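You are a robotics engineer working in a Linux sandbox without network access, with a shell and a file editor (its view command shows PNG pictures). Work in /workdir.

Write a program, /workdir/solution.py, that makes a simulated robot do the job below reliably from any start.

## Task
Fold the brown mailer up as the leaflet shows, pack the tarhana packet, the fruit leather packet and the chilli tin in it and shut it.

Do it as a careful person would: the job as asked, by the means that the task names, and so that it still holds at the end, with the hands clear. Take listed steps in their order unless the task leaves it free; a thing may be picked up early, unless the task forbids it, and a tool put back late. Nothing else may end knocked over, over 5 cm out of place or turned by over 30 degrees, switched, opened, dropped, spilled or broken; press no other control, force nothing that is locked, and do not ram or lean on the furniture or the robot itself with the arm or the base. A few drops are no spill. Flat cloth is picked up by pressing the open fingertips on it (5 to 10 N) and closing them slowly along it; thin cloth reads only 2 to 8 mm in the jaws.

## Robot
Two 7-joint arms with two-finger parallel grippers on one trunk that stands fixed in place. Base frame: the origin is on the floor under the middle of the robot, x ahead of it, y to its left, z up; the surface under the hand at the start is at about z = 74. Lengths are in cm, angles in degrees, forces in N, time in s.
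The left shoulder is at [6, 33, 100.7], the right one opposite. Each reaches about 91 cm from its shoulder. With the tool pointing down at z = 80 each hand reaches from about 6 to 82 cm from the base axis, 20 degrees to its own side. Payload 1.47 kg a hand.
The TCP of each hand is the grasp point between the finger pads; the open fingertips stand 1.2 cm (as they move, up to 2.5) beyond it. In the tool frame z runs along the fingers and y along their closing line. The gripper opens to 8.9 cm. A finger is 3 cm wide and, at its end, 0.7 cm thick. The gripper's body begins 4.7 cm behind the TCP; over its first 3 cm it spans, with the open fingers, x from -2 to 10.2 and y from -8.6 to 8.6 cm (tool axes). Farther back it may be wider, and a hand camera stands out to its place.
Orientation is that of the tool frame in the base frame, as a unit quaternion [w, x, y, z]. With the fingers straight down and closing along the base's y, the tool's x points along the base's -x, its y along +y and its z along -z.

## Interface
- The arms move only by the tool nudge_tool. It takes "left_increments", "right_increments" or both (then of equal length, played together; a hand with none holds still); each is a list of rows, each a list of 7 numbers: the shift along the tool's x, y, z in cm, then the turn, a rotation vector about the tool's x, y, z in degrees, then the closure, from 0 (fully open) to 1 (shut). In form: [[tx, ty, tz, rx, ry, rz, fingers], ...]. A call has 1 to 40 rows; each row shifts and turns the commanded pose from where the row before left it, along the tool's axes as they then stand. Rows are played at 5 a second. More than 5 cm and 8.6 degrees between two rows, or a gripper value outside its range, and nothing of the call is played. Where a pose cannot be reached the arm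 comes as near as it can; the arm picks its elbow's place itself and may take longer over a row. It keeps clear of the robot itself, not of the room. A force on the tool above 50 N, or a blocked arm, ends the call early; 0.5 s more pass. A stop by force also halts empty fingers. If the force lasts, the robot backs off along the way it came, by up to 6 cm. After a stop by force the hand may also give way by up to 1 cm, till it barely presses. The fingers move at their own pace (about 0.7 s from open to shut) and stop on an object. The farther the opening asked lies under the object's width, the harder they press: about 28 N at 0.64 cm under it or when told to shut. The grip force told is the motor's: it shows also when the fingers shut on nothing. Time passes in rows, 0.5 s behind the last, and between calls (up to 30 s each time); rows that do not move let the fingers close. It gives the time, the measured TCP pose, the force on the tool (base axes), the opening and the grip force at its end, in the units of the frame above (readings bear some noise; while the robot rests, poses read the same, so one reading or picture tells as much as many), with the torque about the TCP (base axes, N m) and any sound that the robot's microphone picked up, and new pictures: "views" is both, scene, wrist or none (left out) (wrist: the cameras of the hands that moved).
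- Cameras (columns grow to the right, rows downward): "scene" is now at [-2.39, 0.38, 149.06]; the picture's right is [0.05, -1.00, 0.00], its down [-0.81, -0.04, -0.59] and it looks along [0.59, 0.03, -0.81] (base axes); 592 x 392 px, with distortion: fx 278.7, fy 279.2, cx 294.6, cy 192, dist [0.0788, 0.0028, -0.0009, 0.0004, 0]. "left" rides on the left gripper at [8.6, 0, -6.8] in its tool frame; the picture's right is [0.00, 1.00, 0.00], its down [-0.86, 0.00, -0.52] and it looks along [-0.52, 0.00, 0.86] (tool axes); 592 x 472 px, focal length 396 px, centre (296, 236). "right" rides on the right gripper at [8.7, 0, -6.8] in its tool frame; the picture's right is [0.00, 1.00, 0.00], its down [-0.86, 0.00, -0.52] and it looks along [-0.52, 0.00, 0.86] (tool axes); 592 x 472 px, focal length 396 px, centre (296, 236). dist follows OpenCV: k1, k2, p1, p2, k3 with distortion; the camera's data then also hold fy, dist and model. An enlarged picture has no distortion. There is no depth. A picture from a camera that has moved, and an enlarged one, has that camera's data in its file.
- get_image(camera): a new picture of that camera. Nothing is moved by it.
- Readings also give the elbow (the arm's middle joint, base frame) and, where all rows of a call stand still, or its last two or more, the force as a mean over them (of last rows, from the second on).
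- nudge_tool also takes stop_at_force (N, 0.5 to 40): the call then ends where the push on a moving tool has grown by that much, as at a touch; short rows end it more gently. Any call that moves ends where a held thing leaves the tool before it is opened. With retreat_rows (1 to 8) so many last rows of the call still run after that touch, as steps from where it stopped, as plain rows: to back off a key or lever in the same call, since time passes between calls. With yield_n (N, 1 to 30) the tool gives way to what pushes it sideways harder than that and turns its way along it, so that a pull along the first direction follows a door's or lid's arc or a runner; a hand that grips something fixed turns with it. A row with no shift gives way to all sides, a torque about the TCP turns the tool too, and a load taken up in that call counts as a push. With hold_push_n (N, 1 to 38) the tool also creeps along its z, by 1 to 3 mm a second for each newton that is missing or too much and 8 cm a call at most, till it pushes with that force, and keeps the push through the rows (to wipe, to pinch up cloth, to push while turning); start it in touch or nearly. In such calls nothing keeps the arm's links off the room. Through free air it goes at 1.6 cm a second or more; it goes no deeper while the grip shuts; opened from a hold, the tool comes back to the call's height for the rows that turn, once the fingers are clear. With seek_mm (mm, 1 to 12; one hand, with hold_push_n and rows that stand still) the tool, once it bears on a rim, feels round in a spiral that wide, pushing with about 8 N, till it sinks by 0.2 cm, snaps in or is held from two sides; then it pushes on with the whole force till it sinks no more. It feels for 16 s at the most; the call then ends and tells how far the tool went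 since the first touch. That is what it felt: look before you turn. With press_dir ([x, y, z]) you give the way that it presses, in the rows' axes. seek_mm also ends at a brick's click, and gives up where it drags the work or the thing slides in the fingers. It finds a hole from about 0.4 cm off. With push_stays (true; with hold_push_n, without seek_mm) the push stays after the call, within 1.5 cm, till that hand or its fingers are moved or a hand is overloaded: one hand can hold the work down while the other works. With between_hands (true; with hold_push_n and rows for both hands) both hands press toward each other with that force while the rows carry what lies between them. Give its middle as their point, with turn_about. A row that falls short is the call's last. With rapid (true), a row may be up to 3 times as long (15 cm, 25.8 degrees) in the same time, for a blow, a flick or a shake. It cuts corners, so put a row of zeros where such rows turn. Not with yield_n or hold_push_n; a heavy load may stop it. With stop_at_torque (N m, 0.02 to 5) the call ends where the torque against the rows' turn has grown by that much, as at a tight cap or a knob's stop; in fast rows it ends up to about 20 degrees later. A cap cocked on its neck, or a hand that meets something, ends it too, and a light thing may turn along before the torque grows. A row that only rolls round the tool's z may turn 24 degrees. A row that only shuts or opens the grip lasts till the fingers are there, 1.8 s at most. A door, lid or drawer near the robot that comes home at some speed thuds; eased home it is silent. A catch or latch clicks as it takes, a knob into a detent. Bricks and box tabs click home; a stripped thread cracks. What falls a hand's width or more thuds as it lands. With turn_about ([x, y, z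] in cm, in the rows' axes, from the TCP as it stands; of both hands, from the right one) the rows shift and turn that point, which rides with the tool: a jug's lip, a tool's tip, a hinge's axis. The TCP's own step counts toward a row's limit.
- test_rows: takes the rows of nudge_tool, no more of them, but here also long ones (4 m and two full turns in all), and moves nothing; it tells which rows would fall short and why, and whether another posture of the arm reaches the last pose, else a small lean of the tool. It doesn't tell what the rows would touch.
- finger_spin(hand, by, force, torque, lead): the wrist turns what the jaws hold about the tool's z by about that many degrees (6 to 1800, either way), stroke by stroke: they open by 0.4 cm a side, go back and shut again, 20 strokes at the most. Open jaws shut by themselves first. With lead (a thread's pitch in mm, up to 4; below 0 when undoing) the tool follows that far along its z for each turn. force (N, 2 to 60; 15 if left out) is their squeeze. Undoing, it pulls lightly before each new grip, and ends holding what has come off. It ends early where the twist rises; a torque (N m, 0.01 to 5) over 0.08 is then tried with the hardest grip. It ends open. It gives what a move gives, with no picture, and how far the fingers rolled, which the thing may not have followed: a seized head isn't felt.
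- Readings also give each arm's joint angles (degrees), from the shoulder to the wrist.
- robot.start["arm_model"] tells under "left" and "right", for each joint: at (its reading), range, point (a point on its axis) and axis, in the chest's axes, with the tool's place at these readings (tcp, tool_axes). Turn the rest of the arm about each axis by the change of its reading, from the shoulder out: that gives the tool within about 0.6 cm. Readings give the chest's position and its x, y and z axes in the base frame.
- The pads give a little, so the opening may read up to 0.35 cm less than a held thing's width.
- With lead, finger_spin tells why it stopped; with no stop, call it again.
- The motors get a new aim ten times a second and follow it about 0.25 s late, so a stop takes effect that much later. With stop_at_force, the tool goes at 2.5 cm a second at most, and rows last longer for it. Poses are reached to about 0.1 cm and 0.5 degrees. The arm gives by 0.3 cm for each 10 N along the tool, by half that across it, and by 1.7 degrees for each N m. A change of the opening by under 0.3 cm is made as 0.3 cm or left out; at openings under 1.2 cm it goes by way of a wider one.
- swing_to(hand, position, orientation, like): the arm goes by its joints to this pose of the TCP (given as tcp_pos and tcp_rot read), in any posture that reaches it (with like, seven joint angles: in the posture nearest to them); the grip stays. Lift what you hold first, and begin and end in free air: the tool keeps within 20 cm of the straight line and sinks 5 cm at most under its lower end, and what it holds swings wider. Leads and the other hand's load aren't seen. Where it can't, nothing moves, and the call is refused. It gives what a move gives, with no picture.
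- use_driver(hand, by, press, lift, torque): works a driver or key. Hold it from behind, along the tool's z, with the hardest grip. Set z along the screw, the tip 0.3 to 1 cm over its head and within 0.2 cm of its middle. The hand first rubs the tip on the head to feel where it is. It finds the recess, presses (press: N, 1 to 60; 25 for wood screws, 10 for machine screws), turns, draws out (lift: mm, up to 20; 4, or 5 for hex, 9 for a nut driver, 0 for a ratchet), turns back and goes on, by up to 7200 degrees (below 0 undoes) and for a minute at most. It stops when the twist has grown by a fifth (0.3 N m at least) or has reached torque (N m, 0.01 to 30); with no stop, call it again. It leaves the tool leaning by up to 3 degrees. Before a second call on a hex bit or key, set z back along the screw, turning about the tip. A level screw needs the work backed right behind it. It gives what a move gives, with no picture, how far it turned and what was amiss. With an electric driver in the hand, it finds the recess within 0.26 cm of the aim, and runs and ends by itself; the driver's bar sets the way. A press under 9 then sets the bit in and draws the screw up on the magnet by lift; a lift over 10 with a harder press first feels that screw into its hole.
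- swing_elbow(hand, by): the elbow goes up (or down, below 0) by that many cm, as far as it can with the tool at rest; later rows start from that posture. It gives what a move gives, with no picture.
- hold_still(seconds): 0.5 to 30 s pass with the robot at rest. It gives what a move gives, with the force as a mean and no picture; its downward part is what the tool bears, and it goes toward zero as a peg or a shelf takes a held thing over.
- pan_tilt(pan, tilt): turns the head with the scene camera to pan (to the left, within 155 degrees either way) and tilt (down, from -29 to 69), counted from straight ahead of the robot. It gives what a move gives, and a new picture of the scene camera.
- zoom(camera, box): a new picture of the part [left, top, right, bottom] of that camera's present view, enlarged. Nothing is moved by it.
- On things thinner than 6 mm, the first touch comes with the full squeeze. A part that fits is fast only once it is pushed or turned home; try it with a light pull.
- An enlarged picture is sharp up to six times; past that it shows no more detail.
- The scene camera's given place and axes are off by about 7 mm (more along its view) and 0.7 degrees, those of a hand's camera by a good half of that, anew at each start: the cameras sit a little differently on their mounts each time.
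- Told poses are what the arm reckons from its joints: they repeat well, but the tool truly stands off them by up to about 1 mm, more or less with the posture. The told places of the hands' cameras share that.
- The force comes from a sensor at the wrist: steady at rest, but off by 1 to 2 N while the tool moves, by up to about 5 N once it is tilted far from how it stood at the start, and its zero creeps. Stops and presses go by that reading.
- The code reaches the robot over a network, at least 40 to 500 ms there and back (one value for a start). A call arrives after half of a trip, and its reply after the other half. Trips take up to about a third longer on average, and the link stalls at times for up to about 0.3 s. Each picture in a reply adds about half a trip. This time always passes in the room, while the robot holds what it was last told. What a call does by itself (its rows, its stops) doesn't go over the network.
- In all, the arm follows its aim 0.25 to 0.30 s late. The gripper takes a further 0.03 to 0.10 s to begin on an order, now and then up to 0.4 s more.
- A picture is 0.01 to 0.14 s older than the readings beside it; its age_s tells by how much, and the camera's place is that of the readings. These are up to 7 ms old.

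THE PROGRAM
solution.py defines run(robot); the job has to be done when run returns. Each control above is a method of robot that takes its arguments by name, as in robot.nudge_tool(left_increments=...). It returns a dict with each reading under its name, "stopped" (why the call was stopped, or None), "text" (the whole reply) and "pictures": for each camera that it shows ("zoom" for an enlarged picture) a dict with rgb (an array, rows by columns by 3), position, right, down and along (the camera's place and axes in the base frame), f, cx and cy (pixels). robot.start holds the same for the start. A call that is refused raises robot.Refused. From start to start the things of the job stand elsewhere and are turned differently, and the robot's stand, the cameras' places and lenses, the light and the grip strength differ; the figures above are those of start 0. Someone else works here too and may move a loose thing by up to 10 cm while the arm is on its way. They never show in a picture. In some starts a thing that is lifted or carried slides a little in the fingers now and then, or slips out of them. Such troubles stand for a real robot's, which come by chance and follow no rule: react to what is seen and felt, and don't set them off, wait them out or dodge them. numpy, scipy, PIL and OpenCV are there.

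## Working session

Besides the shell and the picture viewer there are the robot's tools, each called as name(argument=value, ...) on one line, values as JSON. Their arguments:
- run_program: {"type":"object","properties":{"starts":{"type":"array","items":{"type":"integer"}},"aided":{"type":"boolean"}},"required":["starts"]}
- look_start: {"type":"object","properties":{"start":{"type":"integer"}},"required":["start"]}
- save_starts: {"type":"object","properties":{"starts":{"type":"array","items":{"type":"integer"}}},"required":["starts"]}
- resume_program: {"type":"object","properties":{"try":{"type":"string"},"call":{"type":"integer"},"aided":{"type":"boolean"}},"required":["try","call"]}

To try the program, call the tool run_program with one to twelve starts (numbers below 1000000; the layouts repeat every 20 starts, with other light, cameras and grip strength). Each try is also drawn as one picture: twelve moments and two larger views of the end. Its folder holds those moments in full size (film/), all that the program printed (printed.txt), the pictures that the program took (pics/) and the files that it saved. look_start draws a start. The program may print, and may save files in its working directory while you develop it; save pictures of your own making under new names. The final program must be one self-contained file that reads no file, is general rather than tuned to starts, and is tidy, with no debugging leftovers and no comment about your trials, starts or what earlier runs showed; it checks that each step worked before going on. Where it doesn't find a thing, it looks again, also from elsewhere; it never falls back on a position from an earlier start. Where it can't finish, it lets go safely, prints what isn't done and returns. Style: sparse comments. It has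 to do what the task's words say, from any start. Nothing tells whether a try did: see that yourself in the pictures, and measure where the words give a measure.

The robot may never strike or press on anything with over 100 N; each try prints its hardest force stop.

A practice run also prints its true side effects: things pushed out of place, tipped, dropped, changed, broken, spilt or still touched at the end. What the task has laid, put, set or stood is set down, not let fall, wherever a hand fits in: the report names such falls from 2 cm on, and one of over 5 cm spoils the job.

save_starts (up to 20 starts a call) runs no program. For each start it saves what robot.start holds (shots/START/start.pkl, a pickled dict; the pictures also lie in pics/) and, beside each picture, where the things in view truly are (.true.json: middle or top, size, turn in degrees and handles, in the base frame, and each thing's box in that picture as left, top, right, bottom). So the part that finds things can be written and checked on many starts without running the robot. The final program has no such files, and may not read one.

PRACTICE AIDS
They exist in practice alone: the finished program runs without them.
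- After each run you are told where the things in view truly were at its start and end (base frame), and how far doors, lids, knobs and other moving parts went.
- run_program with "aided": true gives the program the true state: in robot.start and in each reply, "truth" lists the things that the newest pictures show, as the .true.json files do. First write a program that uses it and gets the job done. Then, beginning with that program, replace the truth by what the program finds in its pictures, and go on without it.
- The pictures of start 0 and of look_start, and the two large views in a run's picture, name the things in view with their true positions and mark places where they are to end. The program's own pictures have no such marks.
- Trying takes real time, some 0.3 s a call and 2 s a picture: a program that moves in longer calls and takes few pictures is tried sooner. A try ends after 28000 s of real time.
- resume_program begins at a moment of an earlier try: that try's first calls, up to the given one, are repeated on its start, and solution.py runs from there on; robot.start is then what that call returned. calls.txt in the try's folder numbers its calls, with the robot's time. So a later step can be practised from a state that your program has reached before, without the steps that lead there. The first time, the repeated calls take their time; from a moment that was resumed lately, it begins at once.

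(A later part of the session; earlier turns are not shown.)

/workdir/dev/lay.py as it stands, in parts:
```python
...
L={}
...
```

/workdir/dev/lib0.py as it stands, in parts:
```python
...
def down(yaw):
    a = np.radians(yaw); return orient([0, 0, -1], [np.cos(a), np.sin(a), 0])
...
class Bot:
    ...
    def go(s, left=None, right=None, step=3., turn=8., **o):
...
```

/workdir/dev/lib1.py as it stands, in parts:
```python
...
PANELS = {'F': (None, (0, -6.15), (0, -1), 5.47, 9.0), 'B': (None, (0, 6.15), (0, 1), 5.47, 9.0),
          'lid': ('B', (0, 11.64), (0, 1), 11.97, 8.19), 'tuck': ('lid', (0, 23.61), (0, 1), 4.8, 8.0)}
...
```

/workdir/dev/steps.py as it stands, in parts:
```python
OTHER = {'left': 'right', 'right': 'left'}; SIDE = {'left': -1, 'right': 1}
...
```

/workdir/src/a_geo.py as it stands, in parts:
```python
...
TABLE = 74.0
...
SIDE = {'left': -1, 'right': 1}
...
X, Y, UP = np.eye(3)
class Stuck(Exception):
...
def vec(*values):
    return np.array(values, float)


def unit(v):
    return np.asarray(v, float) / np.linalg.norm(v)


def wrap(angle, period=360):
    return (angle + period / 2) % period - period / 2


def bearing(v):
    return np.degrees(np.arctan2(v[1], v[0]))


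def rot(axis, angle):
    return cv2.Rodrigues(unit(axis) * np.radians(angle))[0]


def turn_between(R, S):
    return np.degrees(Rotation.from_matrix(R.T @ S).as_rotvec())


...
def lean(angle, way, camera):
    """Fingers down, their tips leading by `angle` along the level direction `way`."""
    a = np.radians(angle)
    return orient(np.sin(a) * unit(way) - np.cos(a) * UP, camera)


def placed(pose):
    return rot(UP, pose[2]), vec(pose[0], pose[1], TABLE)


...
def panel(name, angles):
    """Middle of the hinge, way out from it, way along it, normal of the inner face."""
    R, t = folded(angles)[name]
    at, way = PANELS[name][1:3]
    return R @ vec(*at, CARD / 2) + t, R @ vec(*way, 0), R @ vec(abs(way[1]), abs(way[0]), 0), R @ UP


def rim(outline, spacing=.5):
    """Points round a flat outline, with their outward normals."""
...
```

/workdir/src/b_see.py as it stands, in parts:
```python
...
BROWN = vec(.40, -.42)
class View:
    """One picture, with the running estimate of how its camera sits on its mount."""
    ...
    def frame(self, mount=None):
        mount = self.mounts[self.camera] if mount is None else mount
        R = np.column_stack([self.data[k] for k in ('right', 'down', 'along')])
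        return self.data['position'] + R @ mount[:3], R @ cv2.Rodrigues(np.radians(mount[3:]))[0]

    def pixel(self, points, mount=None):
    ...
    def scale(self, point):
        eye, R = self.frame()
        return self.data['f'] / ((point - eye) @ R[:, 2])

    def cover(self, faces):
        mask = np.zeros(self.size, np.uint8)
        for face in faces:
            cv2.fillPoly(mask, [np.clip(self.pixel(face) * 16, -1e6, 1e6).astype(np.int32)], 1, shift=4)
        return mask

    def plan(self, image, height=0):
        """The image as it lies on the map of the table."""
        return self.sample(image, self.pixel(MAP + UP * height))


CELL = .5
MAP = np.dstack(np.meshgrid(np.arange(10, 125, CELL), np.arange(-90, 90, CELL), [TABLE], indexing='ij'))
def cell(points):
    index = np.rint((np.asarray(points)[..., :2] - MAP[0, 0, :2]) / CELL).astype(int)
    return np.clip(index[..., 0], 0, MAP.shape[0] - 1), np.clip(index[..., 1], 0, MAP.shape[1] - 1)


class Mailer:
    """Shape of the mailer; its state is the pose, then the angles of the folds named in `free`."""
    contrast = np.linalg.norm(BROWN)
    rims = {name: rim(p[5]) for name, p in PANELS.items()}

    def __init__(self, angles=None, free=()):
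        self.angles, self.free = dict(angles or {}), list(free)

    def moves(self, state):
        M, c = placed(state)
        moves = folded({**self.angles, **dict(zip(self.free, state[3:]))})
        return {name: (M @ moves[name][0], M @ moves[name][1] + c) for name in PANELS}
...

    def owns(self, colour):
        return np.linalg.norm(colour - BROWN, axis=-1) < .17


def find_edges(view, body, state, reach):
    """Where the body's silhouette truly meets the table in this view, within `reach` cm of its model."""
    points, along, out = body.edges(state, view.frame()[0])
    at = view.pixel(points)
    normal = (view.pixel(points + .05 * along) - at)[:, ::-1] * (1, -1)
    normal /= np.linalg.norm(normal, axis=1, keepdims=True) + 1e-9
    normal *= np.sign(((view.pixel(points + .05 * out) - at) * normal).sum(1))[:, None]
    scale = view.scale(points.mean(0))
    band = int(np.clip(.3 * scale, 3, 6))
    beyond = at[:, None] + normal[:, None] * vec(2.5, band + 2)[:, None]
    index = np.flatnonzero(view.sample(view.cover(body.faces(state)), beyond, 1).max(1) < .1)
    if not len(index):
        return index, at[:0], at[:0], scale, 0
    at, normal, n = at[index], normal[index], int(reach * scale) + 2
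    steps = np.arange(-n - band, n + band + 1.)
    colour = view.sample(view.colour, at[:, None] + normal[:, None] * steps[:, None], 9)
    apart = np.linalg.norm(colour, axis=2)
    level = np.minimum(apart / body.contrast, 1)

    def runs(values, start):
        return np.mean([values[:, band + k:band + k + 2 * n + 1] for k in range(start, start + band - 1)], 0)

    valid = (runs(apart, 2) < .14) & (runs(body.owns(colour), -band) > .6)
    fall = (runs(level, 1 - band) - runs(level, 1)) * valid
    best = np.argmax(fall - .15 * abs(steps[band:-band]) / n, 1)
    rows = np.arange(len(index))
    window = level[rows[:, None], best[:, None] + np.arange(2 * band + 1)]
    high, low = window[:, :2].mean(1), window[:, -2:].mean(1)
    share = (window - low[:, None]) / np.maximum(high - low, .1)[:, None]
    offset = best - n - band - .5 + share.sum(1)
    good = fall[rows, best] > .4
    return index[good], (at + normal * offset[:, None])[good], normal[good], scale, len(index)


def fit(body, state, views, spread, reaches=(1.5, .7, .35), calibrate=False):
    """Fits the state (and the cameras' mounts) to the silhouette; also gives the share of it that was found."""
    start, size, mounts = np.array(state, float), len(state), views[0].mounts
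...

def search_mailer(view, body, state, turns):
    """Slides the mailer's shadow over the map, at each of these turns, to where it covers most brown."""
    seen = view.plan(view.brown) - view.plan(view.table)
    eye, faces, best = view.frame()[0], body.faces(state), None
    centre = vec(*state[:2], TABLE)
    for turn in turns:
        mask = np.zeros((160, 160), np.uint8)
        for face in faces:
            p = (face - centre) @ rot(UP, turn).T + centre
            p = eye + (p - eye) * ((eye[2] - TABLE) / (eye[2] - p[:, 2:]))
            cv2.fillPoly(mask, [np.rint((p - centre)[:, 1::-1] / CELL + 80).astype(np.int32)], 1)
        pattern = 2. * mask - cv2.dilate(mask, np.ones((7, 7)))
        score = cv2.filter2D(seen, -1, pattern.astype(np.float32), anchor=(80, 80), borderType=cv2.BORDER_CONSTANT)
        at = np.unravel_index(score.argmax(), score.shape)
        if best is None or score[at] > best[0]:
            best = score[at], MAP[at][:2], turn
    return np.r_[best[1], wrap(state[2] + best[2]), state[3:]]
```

```bash
cd /workdir && cat > src/c_arms.py <<'EOF'


WIDE = 8.9


def tip_depth(gap):
    """How far the fingertips stand beyond the TCP at this opening."""
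    return np.sqrt(5.5 ** 2 - (gap / 2 - .89) ** 2) - 3


def shoulder(hand):
    return vec(6, -33 * SIDE[hand], TABLE)


def wait(rows):
    return [(None, None, None)] * rows


def grip(gap, rows=4):
    return [(None, None, gap)] + wait(rows)


class Arms:
    """Moves the hands through way points (TCP, tool axes, opening); None keeps a part as it is."""

    def __init__(self, robot):
        self.robot, self.read, self.clicks = robot, dict(robot.start), 0
        self.gap = {hand: min(self.opening(hand), WIDE) for hand in SIDE}
        self.sync()

    def note(self, reply):
        self.read.update(reply)
        self.clicks += str(reply.get('heard')).count('click')
        return reply

    def pose(self, hand):
        w, x, y, z = self.read[hand + '_tcp_rot']
        return vec(*self.read[hand + '_tcp_pos']), Rotation.from_quat([x, y, z, w]).as_matrix()

    def opening(self, hand):
        return self.read[hand + '_opening']

    def force(self, hand):
        return vec(*self.read[hand + '_ft_force'])

    def joints(self, hand):
        return vec(*self.read[hand + '_joint angles'])

    def sync(self):
        self.aim = {hand: self.pose(hand) for hand in SIDE}

    def steps(self, hand, way, step, turn):
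        (p, R), gap, out = self.aim[hand], self.gap[hand], []
        for point in way:
            q, S, g = (old if new is None else new for old, new in zip((p, R, gap), point))
            r = turn_between(R, S)
            n = max(1, int(np.ceil(max(np.linalg.norm(q - p) / step, np.linalg.norm(r) / turn) - 1e-6)))
            out += [(p + (q - p) * f, R @ cv2.Rodrigues(np.radians(r * f))[0], gap + (g - gap) * f)
                    for f in np.arange(1, n + 1) / n]
            p, R, gap = q, S, g
        return out

    def play(self, ways, step=3., turn=8., **options):
        """Runs the ways of one or both hands; gives the reason if the robot stopped."""
        paths = {hand: self.steps(hand, way, step, turn) for hand, way in ways.items()}
        count = max(map(len, paths.values()))
        for first in range(0, count, 40):
            rows = {}
            for hand, path in paths.items():
                rows[hand + '_increments'] = []
                for k in range(first, min(first + 40, count)):
                    (p, R), (q, S, gap) = self.aim[hand], path[min(k, len(path) - 1)]
                    closure = np.clip(1 - gap / WIDE, 0, 1)
                    rows[hand + '_increments'].append([*map(float, (*(R.T @ (q - p)), *turn_between(R, S), closure))])
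                    self.aim[hand], self.gap[hand] = (q, S), gap
            reply = self.note(self.robot.nudge_tool(**rows, **options))
            if reply['stopped']:
                self.sync()
                return reply['stopped']

    def move(self, hand, *way, **options):
        stopped = self.play({hand: way}, **options)
        if stopped and 'stop_at_force' not in options:
            raise Stuck('the %s hand stopped: %s' % (hand, stopped))
        return stopped

    def shift(self, hand, by, rows=0, **options):
        return self.move(hand, (self.aim[hand][0] + by, None, None), *wait(rows), **options)

    def rest(self, seconds):
        self.note(self.robot.hold_still(seconds=seconds))

    def chain(self, hand, angles):
        model, R, t = self.robot.start['arm_model'][hand], np.eye(3), vec(*self.robot.start['chest position'])
        points, axes = [], []
        for angle, at, point, axis in zip(angles, model['at'], np.array(model['point']), np.array(model['axis'])):
            points.append(R @ point + t)
            axes.append(R @ axis)
            S = rot(axis, angle - at)
            R, t = R @ S, R @ (point - S @ point) + t
        return R @ model['tcp'] + t, R @ np.array(model['tool_axes']).T, np.array(points), np.array(axes)

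    def posture(self, hand, p, R, rolls=(-120, 0, 120)):
        """Joint angles, with the elbow up and clear of their limits, that reach this pose; else None."""
        low, high = np.array(self.robot.start['arm_model'][hand]['range'], float).T
        high[3] -= 6
        best = None
        for twist in (0, 60, -60):
            for roll in rolls:
                q = vec(30, 10, 0, 115, twist, 60, roll)
                for _ in range(40):
                    t, S, points, axes = self.chain(hand, q)
                    error = np.r_[(p - t) / 20, cv2.Rodrigues(R @ S.T)[0].ravel()]
                    if abs(error).max() < 2e-3:
                        cost = 3 * (q[6] / 175) ** 4 + (q[4] / 120) ** 2 + (q[5] < 0)
                        best = (cost, q) if best is None or cost < best[0] else best
                        break
                    J = np.vstack([np.cross(axes, t - points).T / 20, axes.T])
                    J[:, 2] = 0
                    d = J.T @ np.linalg.solve(J @ J.T + 1e-3 * np.eye(6), error)
                    q = np.clip(q + np.degrees(d) * min(1, .5 / (abs(d).max() + 1e-9)), low + 2, high - 2)
            if best and best[0] < .7:
                break
        return best and best[1]

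    def swing(self, hand, p, R, angles=None):
        angles = self.posture(hand, p, R) if angles is None else angles
        x, y, z, w = map(float, Rotation.from_matrix(R).as_quat())
        like = {} if angles is None else {'like': [float(a) for a in angles]}
        reply = self.note(self.robot.swing_to(hand=hand, position=[float(c) for c in p], orientation=[w, x, y, z], **like))
        self.sync()
        if reply['stopped']:
            raise Stuck('the %s hand stopped: %s' % (hand, reply['stopped']))

    def rise(self, hand, height):
        p = self.aim[hand][0]
        if p[2] < TABLE + height - .5:
            self.move(hand, (vec(p[0], p[1], TABLE + height), None, None), step=4.5)

    def ready(self, hand, point, via):
        """Takes up the posture for a way point at `via`, well above the work, and goes there."""
        p, R, gap = point
        here = self.aim[hand][0]
        self.move(hand, (.6 * vec(here[0], here[1], max(here[2], via[2] - 6)) + .4 * via, None, gap),
                  (via, None, gap), step=4.5)
        goal = self.posture(hand, p, R)
        if goal is None:
            raise Stuck('the %s hand cannot reach the work' % hand)
        self.swing(hand, via, R, self.posture(hand, via, R, [goal[6]]))
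        self.move(hand, point, step=4.5)

    def travel(self, hand, p, R, gap=None):
        """A straight move that rolls the hand the way round that its last joint allows."""
        goal = self.posture(hand, p, R)
        if goal is None:
            raise Stuck('the %s hand cannot reach the work' % hand)
        p0, R0 = self.aim[hand]
        wanted = (goal[6] - self.joints(hand)[6]) * SIDE[hand]
        roll = wanted + wrap(bearing(R0.T @ R[:, 0]) - wanted)
        rest = np.radians(turn_between(R0 @ rot(UP, roll), R))
        self.move(hand, *[(p0 + (p - p0) * f, R0 @ rot(UP, roll * f) @ cv2.Rodrigues(rest * f)[0], gap)
                          for f in np.arange(1, 7) / 6], step=4.5, turn=8.4)

    def touch(self, hand, point, force=2.5, above=1., below=.6):
        """Comes down on a way point until something is felt; tells whether it was."""
        p, R, gap = point
        self.move(hand, (p + UP * above, R, gap))
        return bool(self.move(hand, (p - UP * below, R, gap), step=.3, stop_at_force=force))
EOF
cat > /tmp/t2.py <<'EOF'
import sys,time,pickle
exec(open('/workdir/src/a_geo.py').read()+open('/workdir/src/b_see.py').read()+open('/workdir/src/c_arms.py').read())
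np.set_printoptions(precision=0,suppress=True,linewidth=200)
class Fake:
    def __init__(s,n): s.start=pickle.load(open('/workdir/shots/%d/start.pkl'%n,'rb'))
a=Arms(Fake(17))
if __name__=='__main__':
  for z in (76.5,86,98):
    for ln in (0,10,20,30,45):
        r=55
        t0=time.time()
        while a.posture('right',vec(6+r,-33,z),lean(ln,X,X),[0]) is not None: r+=1
        print(z,ln,r-1,end=' | ')
    print()
  for cam in (0,90,180,270):
    t0=time.time(); print(cam,[a.posture('right',vec(x,y,78),lean(0,X,rot(UP,cam)@X))[6].round() if a.posture('right',vec(x,y,78),lean(0,X,rot(UP,cam)@X)) is not None else None for x,y in ((45,0),(55,0),(45,-42),(60,-42),(25,-52))],(time.time()-t0)/10)
EOF
python3 /tmp/t2.py
```

```text
76.5 0 72 | 76.5 10 76 | 76.5 20 80 | 76.5 30 83 | 76.5 45 86 | 
86 0 71 | 86 10 76 | 86 20 80 | 86 30 83 | 86 45 87 | 
98 0 68 | 98 10 73 | 98 20 78 | 98 30 82 | 98 45 87 | 
0 [np.float64(40.0), np.float64(34.0), np.float64(-13.0), np.float64(-9.0), np.float64(-45.0)] 0.0028223276138305666
90 [np.float64(-50.0), np.float64(-56.0), np.float64(-103.0), np.float64(-99.0), np.float64(-135.0)] 0.006502580642700195
180 [np.float64(-140.0), np.float64(-146.0), np.float64(167.0), np.float64(170.0), np.float64(135.0)] 0.032718825340271
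270 [np.float64(130.0), np.float64(124.0), np.float64(77.0), np.float64(81.0), np.float64(45.0)] 0.01441035270690918
```

```bash
cd /workdir && cat > /tmp/t3.py <<'EOF'
import sys,time,json; sys.path.insert(0,'/workdir/dev')
from lay import L,pickle
exec(open('/workdir/src/a_geo.py').read()+open('/workdir/src/b_see.py').read())
np.set_printoptions(precision=2,suppress=True,linewidth=200)
crops={k:[] for k in ('tarhana packet','fruit leather packet','chilli tin')}; H={k:[] for k in crops}
for n in range(20):
    s=pickle.load(open(f'/workdir/shots/{n}/start.pkl','rb')); m={k:np.zeros(6) for k in ('scene','left','right')}
    for cam in ('left','right'):
        v=View(s['pictures'][cam],cam,m)
        for k in crops:
            if k not in L[n]['T']: continue
            t=L[n]['T'][k]; p=v.pixel(vec(*t['centre'])).astype(int)
            if 75<p[0]<517 and 75<p[1]<290:
                sl=np.s_[p[1]-75:p[1]+75,p[0]-75:p[0]+75]; crops[k].append(v.data['rgb'][sl])
                r=int(v.scale(vec(*t['centre']))*3); sl=np.s_[p[1]-r:p[1]+r,p[0]-r:p[0]+r]
                H[k].append(np.dstack([v.colour,v.light])[sl][~v.table[sl]])
W=np.zeros((450,1200,3),np.uint8)
for i,k in enumerate(crops):
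    for j,c in enumerate(crops[k][:8]): W[i*150:i*150+150,j*150:j*150+150]=c
    d=np.vstack(H[k]).astype('f4'); _,lab,cen=cv2.kmeans(d*np.float32([1,1,.4]),5,None,(3,30,.001),3,2)
    print(k,len(crops[k]),[(cen[j]/[1,1,.4],'%.2f'%np.mean(lab==j)) for j in range(5)])
cv2.imwrite('/workdir/v/a.png',W[...,::-1])
EOF
python3 /tmp/t3.py
```

```text
tarhana packet 9 [(array([ 0.38, -0.19, -0.24]), '0.06'), (array([ 0.73, -0.65, -0.15]), '0.20'), (array([ 0.36, -0.28,  0.43]), '0.31'), (array([ 0.83, -0.93, -0.2 ]), '0.18'), (array([ 0.57, -0.42,  0.01]), '0.25')]
fruit leather packet 8 [(array([ 0.61,  0.09, -0.63]), '0.20'), (array([ 0.31, -0.12,  0.18]), '0.22'), (array([ 0.43, -0.03, -0.28]), '0.16'), (array([ 0.77,  0.22, -0.84]), '0.33'), (array([ 0.24, -0.04, -0.39]), '0.09')]
chilli tin 7 [(array([ 0.62, -0.12, -0.59]), '0.10'), (array([ 0.26, -0.22, -0.09]), '0.37'), (array([ 1.09, -0.17, -1.12]), '0.09'), (array([ 0.26, -0.05, -0.37]), '0.09'), (array([ 0.19, -0.16,  0.12]), '0.35')]
```

View /workdir/v/a.png

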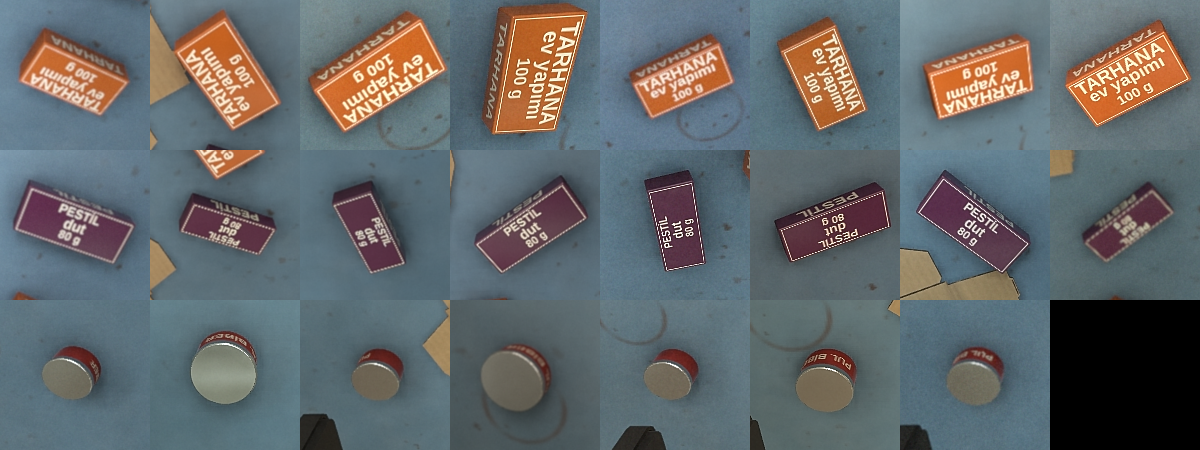

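```bash
cd /workdir && python3 - <<'EOF'
s=open('src/b_see.py').read()
i=s.index("def search_mailer")
s=s[:i]+'''def search(view, body, state, turns, within=None):
    """Slides the body's shadow over the map, at each of these turns, to where it matches best."""
    seen = view.plan(body.evidence(view))
    eye, faces, best = view.frame()[0], body.faces(state), None
    centre, half = vec(*state[:2], TABLE), body.extent
    allowed = np.ones(seen.shape, bool) if within is None else within
    for turn in turns:
        mask = np.zeros((2 * half + 1,) * 2, np.uint8)
        for face in faces:
            p = (face - centre) @ rot(UP, turn).T + centre
            p = eye + (p - eye) * ((eye[2] - TABLE) / (eye[2] - p[:, 2:]))
            cv2.fillPoly(mask, [np.rint((p - centre)[:, 1::-1] / CELL + half).astype(np.int32)], 1)
        pattern = 2. * mask - cv2.dilate(mask, np.ones((5, 5)))
        score = cv2.filter2D(seen, -1, pattern.astype(np.float32), borderType=cv2.BORDER_CONSTANT)
        at = np.unravel_index(np.where(allowed, score, -np.inf).argmax(), score.shape)
        if best is None or score[at] > best[0]:
            best = score[at], MAP[at][:2], turn
    return np.r_[best[1], wrap(state[2] + best[2]), state[3:]]


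def find_item(view, item, near, within):
    """Pose of the item in this view, or None."""
    state = vec(*near[:2], 0)
    for _ in range(2):
        state = search(view, item, state, [0] if item.round else range(0, 180, 10), within)
    state, share = fit(item, state, [view], [2, 2, 15], (1.2, .6, .4))
    inside = view.cover(item.faces(state)) > 0
    if share > .4 and item.tint(view.colour[inside]).mean() > item.least and view.table[inside].mean() < .25:
        return state
'''
s=s.replace('''    def owns(self, colour):
        return np.linalg.norm(colour - BROWN, axis=-1) < .17
''','''    def owns(self, colour):
        return np.linalg.norm(colour - BROWN, axis=-1) < .17

    def evidence(self, view):
        return view.brown * 1. - view.table


class Item:
    """A packet or tin standing on the table; `hue` bounds the colour that tells it from the others."""
    contrast, extent = .3, 32

    def __init__(self, name, size, hue, least):
        self.name, (self.length, self.width, self.height), self.hue, self.least = name, size, hue, least
        self.round = self.length == self.width
        a = np.linspace(0, 2 * np.pi, 24, endpoint=False)
        shape = np.c_[np.cos(a), np.sin(a)] if self.round else vec((1, -1), (1, 1), (-1, 1), (-1, -1))
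        self.outline = np.c_[shape * size[:2] / 2, np.zeros(len(shape))]
        self.rim = rim(self.outline[:, :2], .3)

    def faces(self, state):
        M, c = placed(state)
        foot = self.outline @ M.T + c
        top = foot + UP * self.height
        return [foot, top] + [np.array([foot[k - 1], foot[k], top[k], top[k - 1]]) for k in range(len(foot))]

    def edges(self, state, eye):
        M, c = placed(state)
        points, way = self.rim[0] @ M.T + c, self.rim[1] @ M.T
        return points + (((eye - points) * way).sum(1) < 0)[:, None] * UP * self.height, np.cross(way, UP), way

    def owns(self, colour):
        return np.linalg.norm(colour, axis=-1) > .17

    def tint(self, colour):
        return (colour[..., 0] > self.hue[0]) & (colour[..., 1] > self.hue[1]) & (colour[..., 1] < self.hue[2])

    def evidence(self, view):
        others = np.any([item.tint(view.colour) for item in ITEMS if item is not self], 0)
        return np.select([self.tint(view.colour), view.table, others | view.brown], [2., -1., 0.], .6)


LEATHER = Item('fruit leather packet', (9.5, 4., 2.), (.38, -.04, 1), .2)
TIN = Item('chilli tin', (5.2, 5.2, 3.), (.5, -.36, -.05), .02)
TARHANA = Item('tarhana packet', (9.5, 5.2, 2.8), (.53, -2, -.38), .2)
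ITEMS = (LEATHER, TIN, TARHANA)
''')
s=s.replace("    contrast = np.linalg.norm(BROWN)\n","    contrast, extent = np.linalg.norm(BROWN), 80\n")
open('src/b_see.py','w').write(s)
EOF
cat > /tmp/t1.py <<'EOF'
import sys,time,json; sys.path.insert(0,'/workdir/dev')
from lay import L,pickle
exec(open('/workdir/src/a_geo.py').read()+open('/workdir/src/b_see.py').read())
np.set_printoptions(precision=1,suppress=True,linewidth=200)
for n in range(20):
    s=pickle.load(open(f'/workdir/shots/{n}/start.pkl','rb')); m={k:np.zeros(6) for k in ('scene','left','right')}; o='%2d'%n
    for cam in ('scene','left','right'):
        v=View(s['pictures'][cam],cam,m); o+=' |'+cam[0]
        for it in ITEMS:
            T=L[n]['T'].get(it.name)
            ok=(MAP[...,0]>L[n]['xe'])&(MAP[...,0]<L[n]['xe']+55)&(abs(MAP[...,1])<60)
            x=find_item(v,it,v.data['position'] if cam!='scene' else (55,0),ok)
            if x is None: o+=' -' ; continue
            e=x-vec(*T['centre'][:2],T['yaw']); o+=' %s%.1f/%.0f'%(it.name[0],np.hypot(*e[:2]),0 if it.round else wrap(e[2],180))
    print(o)
EOF
python3 /tmp/t1.py
```

```text
 0 |s f1.4/1 c0.8/0 t2.3/-2 |l f0.3/0 - t0.5/0 |r - c0.2/0 -
 1 |s f2.7/-2 c2.0/0 t2.4/0 |l f0.8/-1 - t0.8/-0 |r - c0.2/0 -
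 2 |s f1.7/-1 c1.3/0 t2.1/0 |l f0.2/-1 - t0.5/-0 |r - c0.5/0 -
 3 |s f0.4/-1 c0.6/0 - |l f0.8/-0 - t0.8/-0 |r - c0.2/0 t0.2/1
 4 |s f1.2/0 c1.0/0 t1.4/12 |l f0.2/0 - t0.2/0 |r f1.8/1 c0.4/0 -
 5 |s f1.7/5 c1.1/0 t1.9/0 |l f0.4/-0 - t0.2/0 |r - c0.6/0 -
 6 |s f1.6/-1 c1.8/0 t1.0/-0 |l f0.3/-0 - t0.5/-1 |r - c0.3/0 -
 7 |s f2.9/1 c2.6/0 t2.7/1 |l f0.9/0 - t0.3/-0 |r - c0.8/0 -
 8 |s f2.4/-1 c1.8/0 t2.0/-0 |l f0.5/-0 - t0.5/-0 |r f1.0/1 c0.4/0 -
 9 |s f2.0/-4 c2.9/0 t0.3/1 |l f0.3/-0 - t0.2/-0 |r f0.9/-1 c0.3/0 -
10 |s f0.7/-0 c0.9/0 t0.6/-0 |l f0.6/1 - t0.3/0 |r - c0.5/0 -
11 |s f1.8/9 - t0.4/12 |l f0.9/0 - t0.5/1 |r - c0.2/0 -
12 |s f0.5/-3 c1.2/0 t1.3/-0 |l f0.6/0 - t0.9/1 |r - c0.7/0 -
13 |s f2.6/-0 c2.3/0 t3.2/0 |l f0.4/-0 - t0.5/-0 |r - - -
14 |s f1.3/-2 c1.5/0 t1.3/10 |l f0.2/-1 - t0.2/-0 |r - c0.4/0 -
15 |s f1.2/1 - t2.0/-2 |l f0.2/-1 - t0.3/-1 |r - c1.0/0 -
16 |s f2.0/3 c2.1/0 t2.9/1 |l f1.0/1 - t0.6/0 |r - c0.5/0 -
17 |s f0.4/-1 c0.9/0 t1.0/0 |l f0.4/1 - t0.4/-2 |r - c0.7/0 -
18 |s f0.4/-1 c2.1/0 t0.7/-2 |l f0.9/-0 - t0.6/-1 |r - c0.3/0 -
19 |s - c2.2/0 t2.7/-1 |l f0.4/0 - t0.2/-0 |r - c0.1/0 -
```

```bash
cd /workdir && cat > src/d_bench.py <<'EOF'


def finger_points(gap):
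    """Points on both fingers, from the middle of their tips, in tool axes."""
    points = []
    for h in np.r_[0, .09, np.arange(.3, 6.5, .1)]:
        x, y = np.interp(h, [0, .09, .3], [1.25, 1.46, 1.55]), np.interp(h, [0, .9, 6.5], [.45, 1.3, 4.4])
        section = [(a, b) for a in np.linspace(-x, x, 9) for b in (0, y)]
        section += [(a, b) for a in (-x, x) for b in np.linspace(0, y, 5)[1:-1]]
        points += [(a, s * (gap / 2 + b), -h) for a, b in section for s in (-1, 1)]
    return np.array(points)


def bear(name, angles, R, out, along=0., gap=0., key=(0, 0, 0), clear=0., finger=0, length=None):
    """Where the tips' middle goes for the fingers to touch a panel's outer face, with the tool point `key`
    lying `out` from the hinge and `along` it. `finger` (+1, -1) counts only that one."""
    hinge, e, side, normal = panel(name, angles)
    points = finger_points(gap)
    points = (points[points[:, 1] * finger >= 0] - key) @ R.T
    over = (out + points @ e < (length or PANELS[name][3])) & (abs(along + points @ side) < PANELS[name][4])
    depth = (points[over] @ normal).max() + CARD / 2 + clear
    return hinge + out * e + along * side - depth * normal - R @ key


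class Bench:
    """What is known of the table, the mailer and the items, and the ways to look again."""

    def __init__(self, robot):
        self.robot, self.arms = robot, Arms(robot)
        self.mounts = {camera: np.zeros(6) for camera in ('scene', 'left', 'right')}
        self.pose, self.angles, self.items = None, {}, {}
        self.scene = self.edge = self.room = None

    def at(self, *point):
        M, c = placed(self.pose)
        return c + M @ vec(*point)

    def way(self, *by):
        return rot(UP, self.pose[2]) @ vec(*by)

    def tip(self, point, R, gap=0., key=(0, 0, 0)):
        """Way point for the tips' middle (plus `key`, in tool axes), given in the mailer's frame."""
        S = rot(UP, self.pose[2]) @ R
        return self.at(*point) - S @ (UP * tip_depth(gap) + key), S, gap

    def post(self, hand):
        return vec(self.pose[0] - 3, self.pose[1] - 24 * SIDE[hand], TABLE + 26)

    def ready(self, hand, point):
        self.arms.ready(hand, point, self.post(hand))

    def retire(self, *hands):
        for hand in hands:
            here, post = self.arms.aim[hand][0], self.post(hand)
            self.arms.move(hand, (.6 * vec(*here[:2], max(here[2], post[2] - 6)) + .4 * post, None, None),
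                           (post, None, None), step=4.5)

    def hold(self, hand, point, depth):
        """Presses the work down. A later swing or force stop of either hand takes the push away."""
        if not self.arms.touch(hand, point):
            raise Stuck('found nothing to hold down')
        self.arms.shift(hand, -depth * UP, 2)

    def stand_aside(self):
        for hand, s in SIDE.items():
            self.arms.rise(hand, 26)
            self.arms.swing(hand, vec(28, -52 * s, TABLE + 28), lean(0, X, X))

    def view(self, camera):
        view = View(self.robot.get_image(camera=camera)['pictures'][camera], camera, self.mounts)
        if camera == 'scene':
            self.scene = view
        return view

    def close_up(self, points):
        pixels = self.scene.pixel(points)
        middle, (height, width) = (pixels.min(0) + pixels.max(0)) / 2, self.scene.size
        half = vec(width, height) / 2 * np.clip(((np.ptp(pixels, axis=0) + 16) / (width, height)).max(), .17, 1)
        middle = np.clip(middle, half, vec(width, height) - half)
        box = [int(c) for c in (*(middle - half), *(middle + half))]
        return View(self.robot.zoom(camera='scene', box=box)['pictures']['zoom'], 'scene', self.mounts)

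    def glances(self):
        """Views of the whole table: first as the head stands, then with it turned, then from the hands."""
        yield self.view('scene')
        self.stand_aside()
        for pan in (0, 25, -25, 0):
            self.robot.pan_tilt(pan=pan, tilt=52)
            yield self.view('scene')
        for hand, s in SIDE.items():
            for y in (45, 20):
                self.arms.swing(hand, vec(45, -y * s, TABLE + 32), lean(10, X, -X + .5 * s * Y))
                yield self.view(hand)
            self.stand_aside()

    def locate(self, *free):
        """Finds the mailer, and measures the angles of the folds named."""
        body = Mailer(self.angles, free)
        start = np.r_[(55, 0, 0) if self.pose is None else self.pose, [self.angles.get(name, 0) for name in free]]
        spread = [2, 2, 5] + [15] * len(free)

        def refine(state):
            return fit(body, state, [self.close_up(np.vstack(body.faces(state)))], spread, (2.5, 1.2, .6, .35))

        state, share = (start, 0) if self.pose is None else refine(start)
        views = self.glances()
        while share < .55:
            view = next(views, None)
            if view is None:
                raise Stuck('cannot find the mailer')
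            state = search(view, body, start, range(-180, 180, 5))
            state, share = refine(search(view, body, state, range(-4, 5, 2)))
        self.pose = state[:3]
        self.angles.update(zip(free, state[3:]))

    def calibrate(self):
        """Fits the flat blank in the head's view and in two of each hand, which tells how the cameras sit."""
        body, middle = Mailer(), self.at(0, 5.5, 0)
        views = [self.close_up(np.vstack(body.faces(self.pose)))]
        for hand, s in SIDE.items():
            for camera, off in ((-X + .3 * s * Y, vec(-12, -5 * s, 0)), (-s * Y, vec(-2, -15 * s, 0))):
                p = middle + off - shoulder(hand)
                p = shoulder(hand) + p * min(1, 62 / np.linalg.norm(p)) + 24 * UP
                self.arms.swing(hand, p, lean(0, X, camera))
                self.arms.rest(.5)
                views.append(self.view(hand))
            self.arms.swing(hand, vec(28, -52 * s, TABLE + 28), lean(0, X, X))
        pose, share = fit(body, self.pose, views, [5, 5, 10], (4, 2, 1, .5, .3), calibrate=True)
        if share > .5:
            self.pose = pose
        return share > .5

    def on_table(self):
        return (MAP[..., 0] > self.edge) & (MAP[..., 0] < self.edge + 60) & (abs(MAP[..., 1]) < 70)

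    def seek(self, item):
        for view in self.glances():
            state = find_item(view, item, (55, 0), self.on_table())
            if state is not None:
                self.items[item] = state
                return
        raise Stuck('cannot find the ' + item.name)

    def survey(self):
        self.stand_aside()
        self.robot.pan_tilt(pan=0, tilt=52)
        for _ in range(3):
            self.locate()
            if self.calibrate():
                break
        else:
            raise Stuck('the cameras do not agree on the blank')
        view = self.view('scene')
        top = view.plan(view.table) > .5
        self.edge = MAP[np.argmax(top[:, abs(MAP[0, :, 1]) < 50].mean(1) > .3), 0, 0] + 1
        for item in ITEMS:
            self.seek(item)
        loose = view.cover(Mailer().faces(self.pose) + [f for item in ITEMS for f in item.faces(self.items[item])])
        free = (top | (view.plan(cv2.dilate(loose, np.ones((7, 7)))) > .5) | (MAP[..., 0] < self.edge + 2))
        free = cv2.morphologyEx(free.astype(np.uint8), cv2.MORPH_CLOSE, np.ones((7, 7)))
        self.room = cv2.distanceTransform(free, cv2.DIST_L2, 5) * CELL

    # Picking up and setting down

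    def grasps(self, item, hand, leans):
        """Tool axes that take the item across its width, the most upright and easiest first."""
        x, y, yaw = self.items[item]
        reach = vec(x, y, TABLE) - shoulder(hand)
        if item.round:
            yaw = bearing(reach)
        options = []
        for turn in (0, 180):
            upright = lean(0, X, rot(UP, yaw + turn) @ X)
            for pitch, tilt in leans:
                R = upright @ rot(Y, pitch) @ rot(X, tilt)
                if R[:, 2] @ reach > -1e-6:
                    options.append((pitch + 2.5 * abs(tilt) + abs(wrap(yaw + turn - bearing(reach))) / 200, R))
        return [R for _, R in sorted(options, key=lambda option: option[0])]

    def pick(self, item, tips, leans=((0, 0),)):
        """Takes the item with the fingertips `tips` above the table, looking again on the way; gives the hand."""
        arms, squeeze = self.arms, item.width - .25
        for _ in range(8):
            state = self.items[item]
            hand = 'left' if state[1] > 0 else 'right'
            for R in self.grasps(item, hand, leans):
                lowest = tips + 1.3 * abs(R[2, 0]) + squeeze / 2 * abs(R[2, 1])
                p = vec(*state[:2], TABLE + lowest) - R[:, 2] * tip_depth(squeeze)
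                hover = p - 9 * R[:, 2]
                if all(arms.posture(hand, q, R) is not None for q in (p + R[:, 2], hover)):
                    break
            else:
                return None
            if np.linalg.norm(arms.aim[hand][0] - hover) > 14 or R[:, 0] @ arms.aim[hand][1][:, 0] < .5:
                arms.rise(hand, 22)
                via = hover + 12 * UP - 8 * unit(hover - shoulder(hand))
                arms.swing(hand, via, R, arms.posture(hand, via, R, [arms.posture(hand, p, R)[6]]))
            arms.move(hand, (hover, R, WIDE), *wait(1), step=4.5)
            near = np.linalg.norm(MAP[..., :2] - state[:2], axis=2) < 18
            seen = find_item(self.view(hand), item, state, near)
            if seen is None:
                self.seek(item)
                continue
            self.items[item] = seen
            turn = 0 if item.round else wrap(seen[2] - state[2], 180)
            if np.linalg.norm(seen[:2] - state[:2]) > 1.5 or abs(turn) > 12:
                continue
            T = rot(UP, turn)
            p, R = vec(*seen[:2], 0) + T @ (p - vec(*state[:2], 0)), T @ R
            arms.move(hand, (p - 4.5 * R[:, 2], R, item.width + 2.4))
            if not arms.move(hand, (p, R, None), step=.5, stop_at_force=5):
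                arms.move(hand, *grip(item.width + .5, 1), *grip(squeeze, 3))
                if arms.read[hand + '_gripper_force'] > 2 and abs(arms.opening(hand) - item.width) < .5:
                    return hand
            arms.move(hand, *grip(item.width + 2.4, 3), (hover, None, None))
        raise Stuck('cannot get hold of the ' + item.name)

    def holds(self, hand):
        return self.arms.read[hand + '_gripper_force'] > 2

    def set_down(self, hand, item, p, margin):
        """Lowers the held item until it stands, the TCP near p, and lets go."""
        self.arms.move(hand, (p - .4 * UP, None, None), step=.4, stop_at_force=3)
        kept = self.holds(hand)
        self.arms.move(hand, *grip(item.width + margin, 3))
        return kept
EOF
cat > src/e_open.py <<'EOF'


LEANS = [(pitch, tilt) for pitch in (0, 12, 24, 36, 48) for tilt in (0, 6, -6, 12, -12)]
PUSHES = [(18.3 * s, 5.85 * t, 0, -t) for s in (-1, 1) for t in (-1, 1)]
PUSHES += [push for s in (-1, 1) for push in ((20.95 * s, 0, -s, 0), (12.85 * s, 19.2, -s, 0),
                                              (3.5 * s, 28.45, 0, -1), (6 * s, -11.62, 0, 1))]
PIVOTS = [(u, v) for u in (-6, 0, 6) for v in (-8, -3, 3, 9, 15, 21)] + [(-13, 0), (13, 0), (-18, 0), (18, 0)]


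class Layout(Bench):
    """Clears the items to the sides and lays the blank square, its front wall over the table's edge."""

    def parking(self, item, slack=0.):
        """Cells of the map where the item is out of the way and within easy reach."""
        s = -np.sign(self.items[item][1])
        x, y = MAP[..., 0], MAP[..., 1]
        good = (self.room > 7 - slack) & (x > self.edge + 8 - slack) & (-s * y > 38 - slack)
        good &= np.hypot(x - 6, y + 33 * s) < 64
        if not self.angles:
            good &= np.linalg.norm(MAP - self.at(0, 5.5, 0), axis=2) > 32 - slack
        for other, state in self.items.items():
            if other is not item:
                good &= np.hypot(x - state[0], y - state[1]) > 13 - slack
        return good

    def park(self, item):
        arms = self.arms
        for _ in range(4):
            hand = self.pick(item, .7, LEANS)
            if hand is None:
                raise Stuck('cannot reach the ' + item.name)
            state, (p, R) = self.items[item], arms.aim[hand]
            cost = np.hypot(MAP[..., 0] - self.edge - 12, abs(MAP[..., 1]) - 41)
            cost += 100 * sum(~self.parking(item, slack) for slack in (0, 2, 4))
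            here, there = vec(*state[:2], TABLE), MAP[np.unravel_index(cost.argmin(), cost.shape)]
            turn = bearing(there - shoulder(hand)) - bearing(here - shoulder(hand))
            goal = there + rot(UP, turn) @ (p - here)
            lift = 4.5 * UP
            self.items[item] = vec(*there[:2], state[2] + turn)
            if not arms.play({hand: [(p + lift, None, None), (goal + lift, rot(UP, turn) @ R, None),
                                     (goal + 2 * UP, None, None)]}):
                kept = self.set_down(hand, item, goal, 2.4)
            else:
                kept = False
            arms.move(hand, (arms.aim[hand][0] - 9 * arms.aim[hand][1][:, 2], None, None), *grip(WIDE, 1))
            if kept:
                return
            self.seek(item)
        raise Stuck('cannot move the %s aside' % item.name)

    def clear_table(self):
        for item in sorted(ITEMS, key=lambda item: -abs(self.items[item][1])):
            if not self.parking(item, 2)[cell(self.items[item])]:
                self.park(item)

    def plan_stroke(self):
        """The best turn of the blank about one pressing finger, while the other hand pushes an edge."""
        outline = np.vstack([rim(p[5], 2)[0] for name, p in PANELS.items() if 'top' not in name])
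        outline = np.array([self.at(*p) for p in outline])
        room = self.room.copy()
        for state in self.items.values():
            room = np.minimum(room, np.linalg.norm(MAP[..., :2] - state[:2], axis=2) - 5)
        least = min(1.5, room[cell(outline)].min() - .5)
        best = np.inf, None
        for pivot in (self.at(u, v, 0) for u, v in PIVOTS):
            for u, v, du, dv in PUSHES:
                normal = self.way(du, dv, 0)
                finger = self.at(u, v, 0) - 1.55 * normal
                arm = np.cross(finger - pivot, normal)[2]
                hand = 'right' if finger[1] < pivot[1] else 'left'
                if (abs(arm) < 11 or np.linalg.norm(finger - pivot) < 15 or pivot[0] < self.edge + 3
                        or np.linalg.norm(pivot - shoulder(OTHER[hand])) > 77):
                    continue
                for angle in np.sign(arm) * np.arange(0, 111, 2):
                    T = rot(UP, angle)
                    at, middle = (pivot + T @ (p - pivot) for p in (finger, self.at(0, 5.5, 0)))
                    if (at[0] < self.edge + 4 or np.linalg.norm(at - shoulder(hand)) > 68
                            or (pivot - at)[1] * SIDE[hand] < 6 or middle[0] < self.edge + 8
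                            or room[cell(at)] < 5 or room[cell(pivot + (outline - pivot) @ T.T)].min() < least):
                        break
                    left = abs(wrap(self.pose[2] + angle + 90))
                    cost = left + 25 * (left > 2) + 1.5 * np.hypot(middle[0] - self.edge - 18, middle[1]) - .3 * abs(arm)
                    if abs(angle) > 3 and cost < best[0]:
                        best = cost, (hand, pivot, finger, normal, angle)
        return best[1]

    def stroke(self, hand, pivot, finger, normal, angle):
        arms, holder, s = self.arms, OTHER[hand], SIDE[hand]
        slant = unit(unit(pivot - shoulder(holder)) - .6 * s * Y)
        press = lean(30, slant, slant)
        pin = pivot - press @ vec(-1.35, 0, tip_depth(0)), press, 0.
        halfway = rot(UP, angle / 2)
        R = lean(0, X, normal * np.sign(halfway @ normal @ vec(1, -.5 * s, 0)))
        start = finger - 1.2 * normal + UP * tip_depth(0)
        self.ready(holder, (pin[0] + 5 * UP, press, 0.))
        self.ready(hand, (start + 5 * UP, R, 0.))
        arms.touch(hand, (start, R, 0.))
        self.hold(holder, (pin[0] + CARD * UP, press, 0.), .3)
        end = finger + UP * (tip_depth(0) + .02)
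        arms.move(hand, *[(pivot + rot(UP, a) @ (end - pivot), rot(UP, a) @ R, 0.)
                          for a in np.linspace(0, angle, int(abs(angle) / 4) + 2)], step=1.2)
        arms.shift(hand, .5 * UP - rot(UP, angle) @ normal)
        arms.play({h: [(arms.aim[h][0] + 8 * UP, None, None)] for h in SIDE})
        self.pose = np.r_[(pivot + rot(UP, angle) @ (self.at(0, 0, 0) - pivot))[:2], wrap(self.pose[2] + angle)]
        self.retire(hand, holder)

    def pull(self):
        """Draws the blank to the table's edge by the back edges of its two side flaps."""
        arms, R = self.arms, lean(0, Y, Y)
        for hand, s in SIDE.items():
            self.ready(hand, self.tip((18.3 * s, 8.8, 5), R))
        for hand, s in SIDE.items():
            arms.touch(hand, self.tip((18.3 * s, 8.8, 0), R))
        start, goal, ways = self.pose, vec(self.edge + 7.3, self.pose[1], -90), {hand: [] for hand in SIDE}
        for f in np.linspace(0, 1, 12):
            self.pose = start + f * (goal - start)
            for hand, s in SIDE.items():
                ways[hand].append(self.tip((18.3 * s, 7.35, .02), R))
        arms.play(ways, step=.8)
        arms.play({hand: [self.tip((18.3 * s, 8, w), R) for w in (.5, 10)] for hand, s in SIDE.items()})
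        self.retire(*SIDE)

    def square_up(self):
        for _ in range(10):
            self.locate()
            x, y, yaw = self.pose - (self.edge, 0, -90)
            if abs(x - 7.3) < 1.2 and abs(wrap(yaw)) < 3 and abs(y) < 15:
                return
            if abs(wrap(yaw)) < 8 and x > 7 + .3 * abs(wrap(yaw)) and abs(y) < 14:
                self.pull()
                continue
            stroke = self.plan_stroke()
            if stroke is None:
                break
            self.stroke(*stroke)
        raise Stuck('cannot lay the blank square at the edge of the table')
EOF
cat > /tmp/t4.py <<'EOF'
import sys,time,json; sys.path.insert(0,'/workdir/dev')
from lay import L,pickle
exec(''.join(open('/workdir/src/'+f+'.py').read() for f in 'a_geo b_see c_arms d_bench e_open'.split()))
np.set_printoptions(precision=0,suppress=True,linewidth=200)
class Fake:
    def __init__(s,n): s.start=pickle.load(open('/workdir/shots/%d/start.pkl'%n,'rb'))
for n in range(20):
    j=Layout(Fake(n)); T=L[n]['T']['brown mailer']; j.pose=vec(*T['centre'][:2],T['yaw']); j.edge=L[n]['xe']+1
    j.room=np.maximum(j.edge+50-MAP[...,0],0); j.items={TIN:vec(j.edge+12,-41,0),LEATHER:vec(j.edge+12,43,0)}
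    o='%2d'%n; t0=time.time()
    for k in range(6):
        x,y,yaw=j.pose-(j.edge,0,-90); o+=' %s'%vec(x,y,wrap(yaw))
        if abs(wrap(yaw))<8 and x>7+.3*abs(wrap(yaw)) and abs(y)<14: break
        st=j.plan_stroke()
        if st is None: o+=' NONE'; break
        h,pivot,f,nn,a=st; o+=' %s%d'%(h[0],a)
        j.pose=np.r_[(pivot+rot(UP,a)@(j.at(0,0,0)-pivot))[:2],wrap(j.pose[2]+a)]
    print(o,'%.0fs'%(time.time()-t0))
EOF
python3 /tmp/t4.py
```

```text
 0 [ 20.   5. -46.] l46 [11. -4.  0.] 0s
 1 [  21.    5. -105.] l50 [ 19.  -1. -55.] r56 [13. -1.  1.] 0s
 2 [17. -6. 28.] r-28 [13.  1.  0.] 0s
 3 [10. 10. -1.] 0s
 4 [ 20.   5. -99.] l44 [ 19.   0. -55.] r54 [13.  0. -1.] 0s
 5 [  18.   12. -109.] l48 [ 16.   7. -61.] r60 [ 9.  8. -1.] 0s
 6 [ 13.   2. -16.] l16 [11. -0.  0.] 0s
 7 [ 29.   9. 120.] l-78 [25. 10. 42.] l-42 [27.  4.  0.] 0s
 8 [  18.    6. -132.] l60 [ 14.   1. -72.] r72 [12. -2.  0.] 0s
 9 [15. -6. 15.] r-16 [12. -0. -1.] 0s
10 [  32.   -7. -150.] l58 [ 22.   6. -92.] r86 [14.  9. -6.] 0s
11 [ 18.  10. 155.] r-48 [ 20.   5. 107.] r-52 [18. 10. 55.] l-36 [11.  5. 19.] r-18 [11. 10.  1.] 0s
12 [ 19. -13. -63.] l18 [ 18. -16. -45.] l-4 [ 19. -17. -49.] l4 [ 18. -18. -45.] r16 [ 14. -15. -29.] r30 [ 12. -10.   1.] 0s
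13 [12.  0. -6.] 0s
14 [  22.    1. -109.] l54 [ 20.  -5. -55.] r56 [14. -5.  1.] 0s
15 [  32.    8. -157.] l76 [ 26.   4. -81.] r64 [ 19.   6. -17.] l18 [16. -0.  1.] 0s
16 [ 20. -12. 149.] r-76 [14. -6. 73.] l-72 [ 6. -8.  1.] r-4 [ 5. -8. -3.] l4 [ 4. -8.  1.] r-4 [ 3. -8. -3.] r4 0s
17 [16. -0.  7.] 0s
18 [ 15. -13. -15.] r16 [ 14. -11.   1.] 0s
19 [ 16.   0. 124.] r-50 [18.  6. 74.] l-74 [14. -2.  0.] 0s
```

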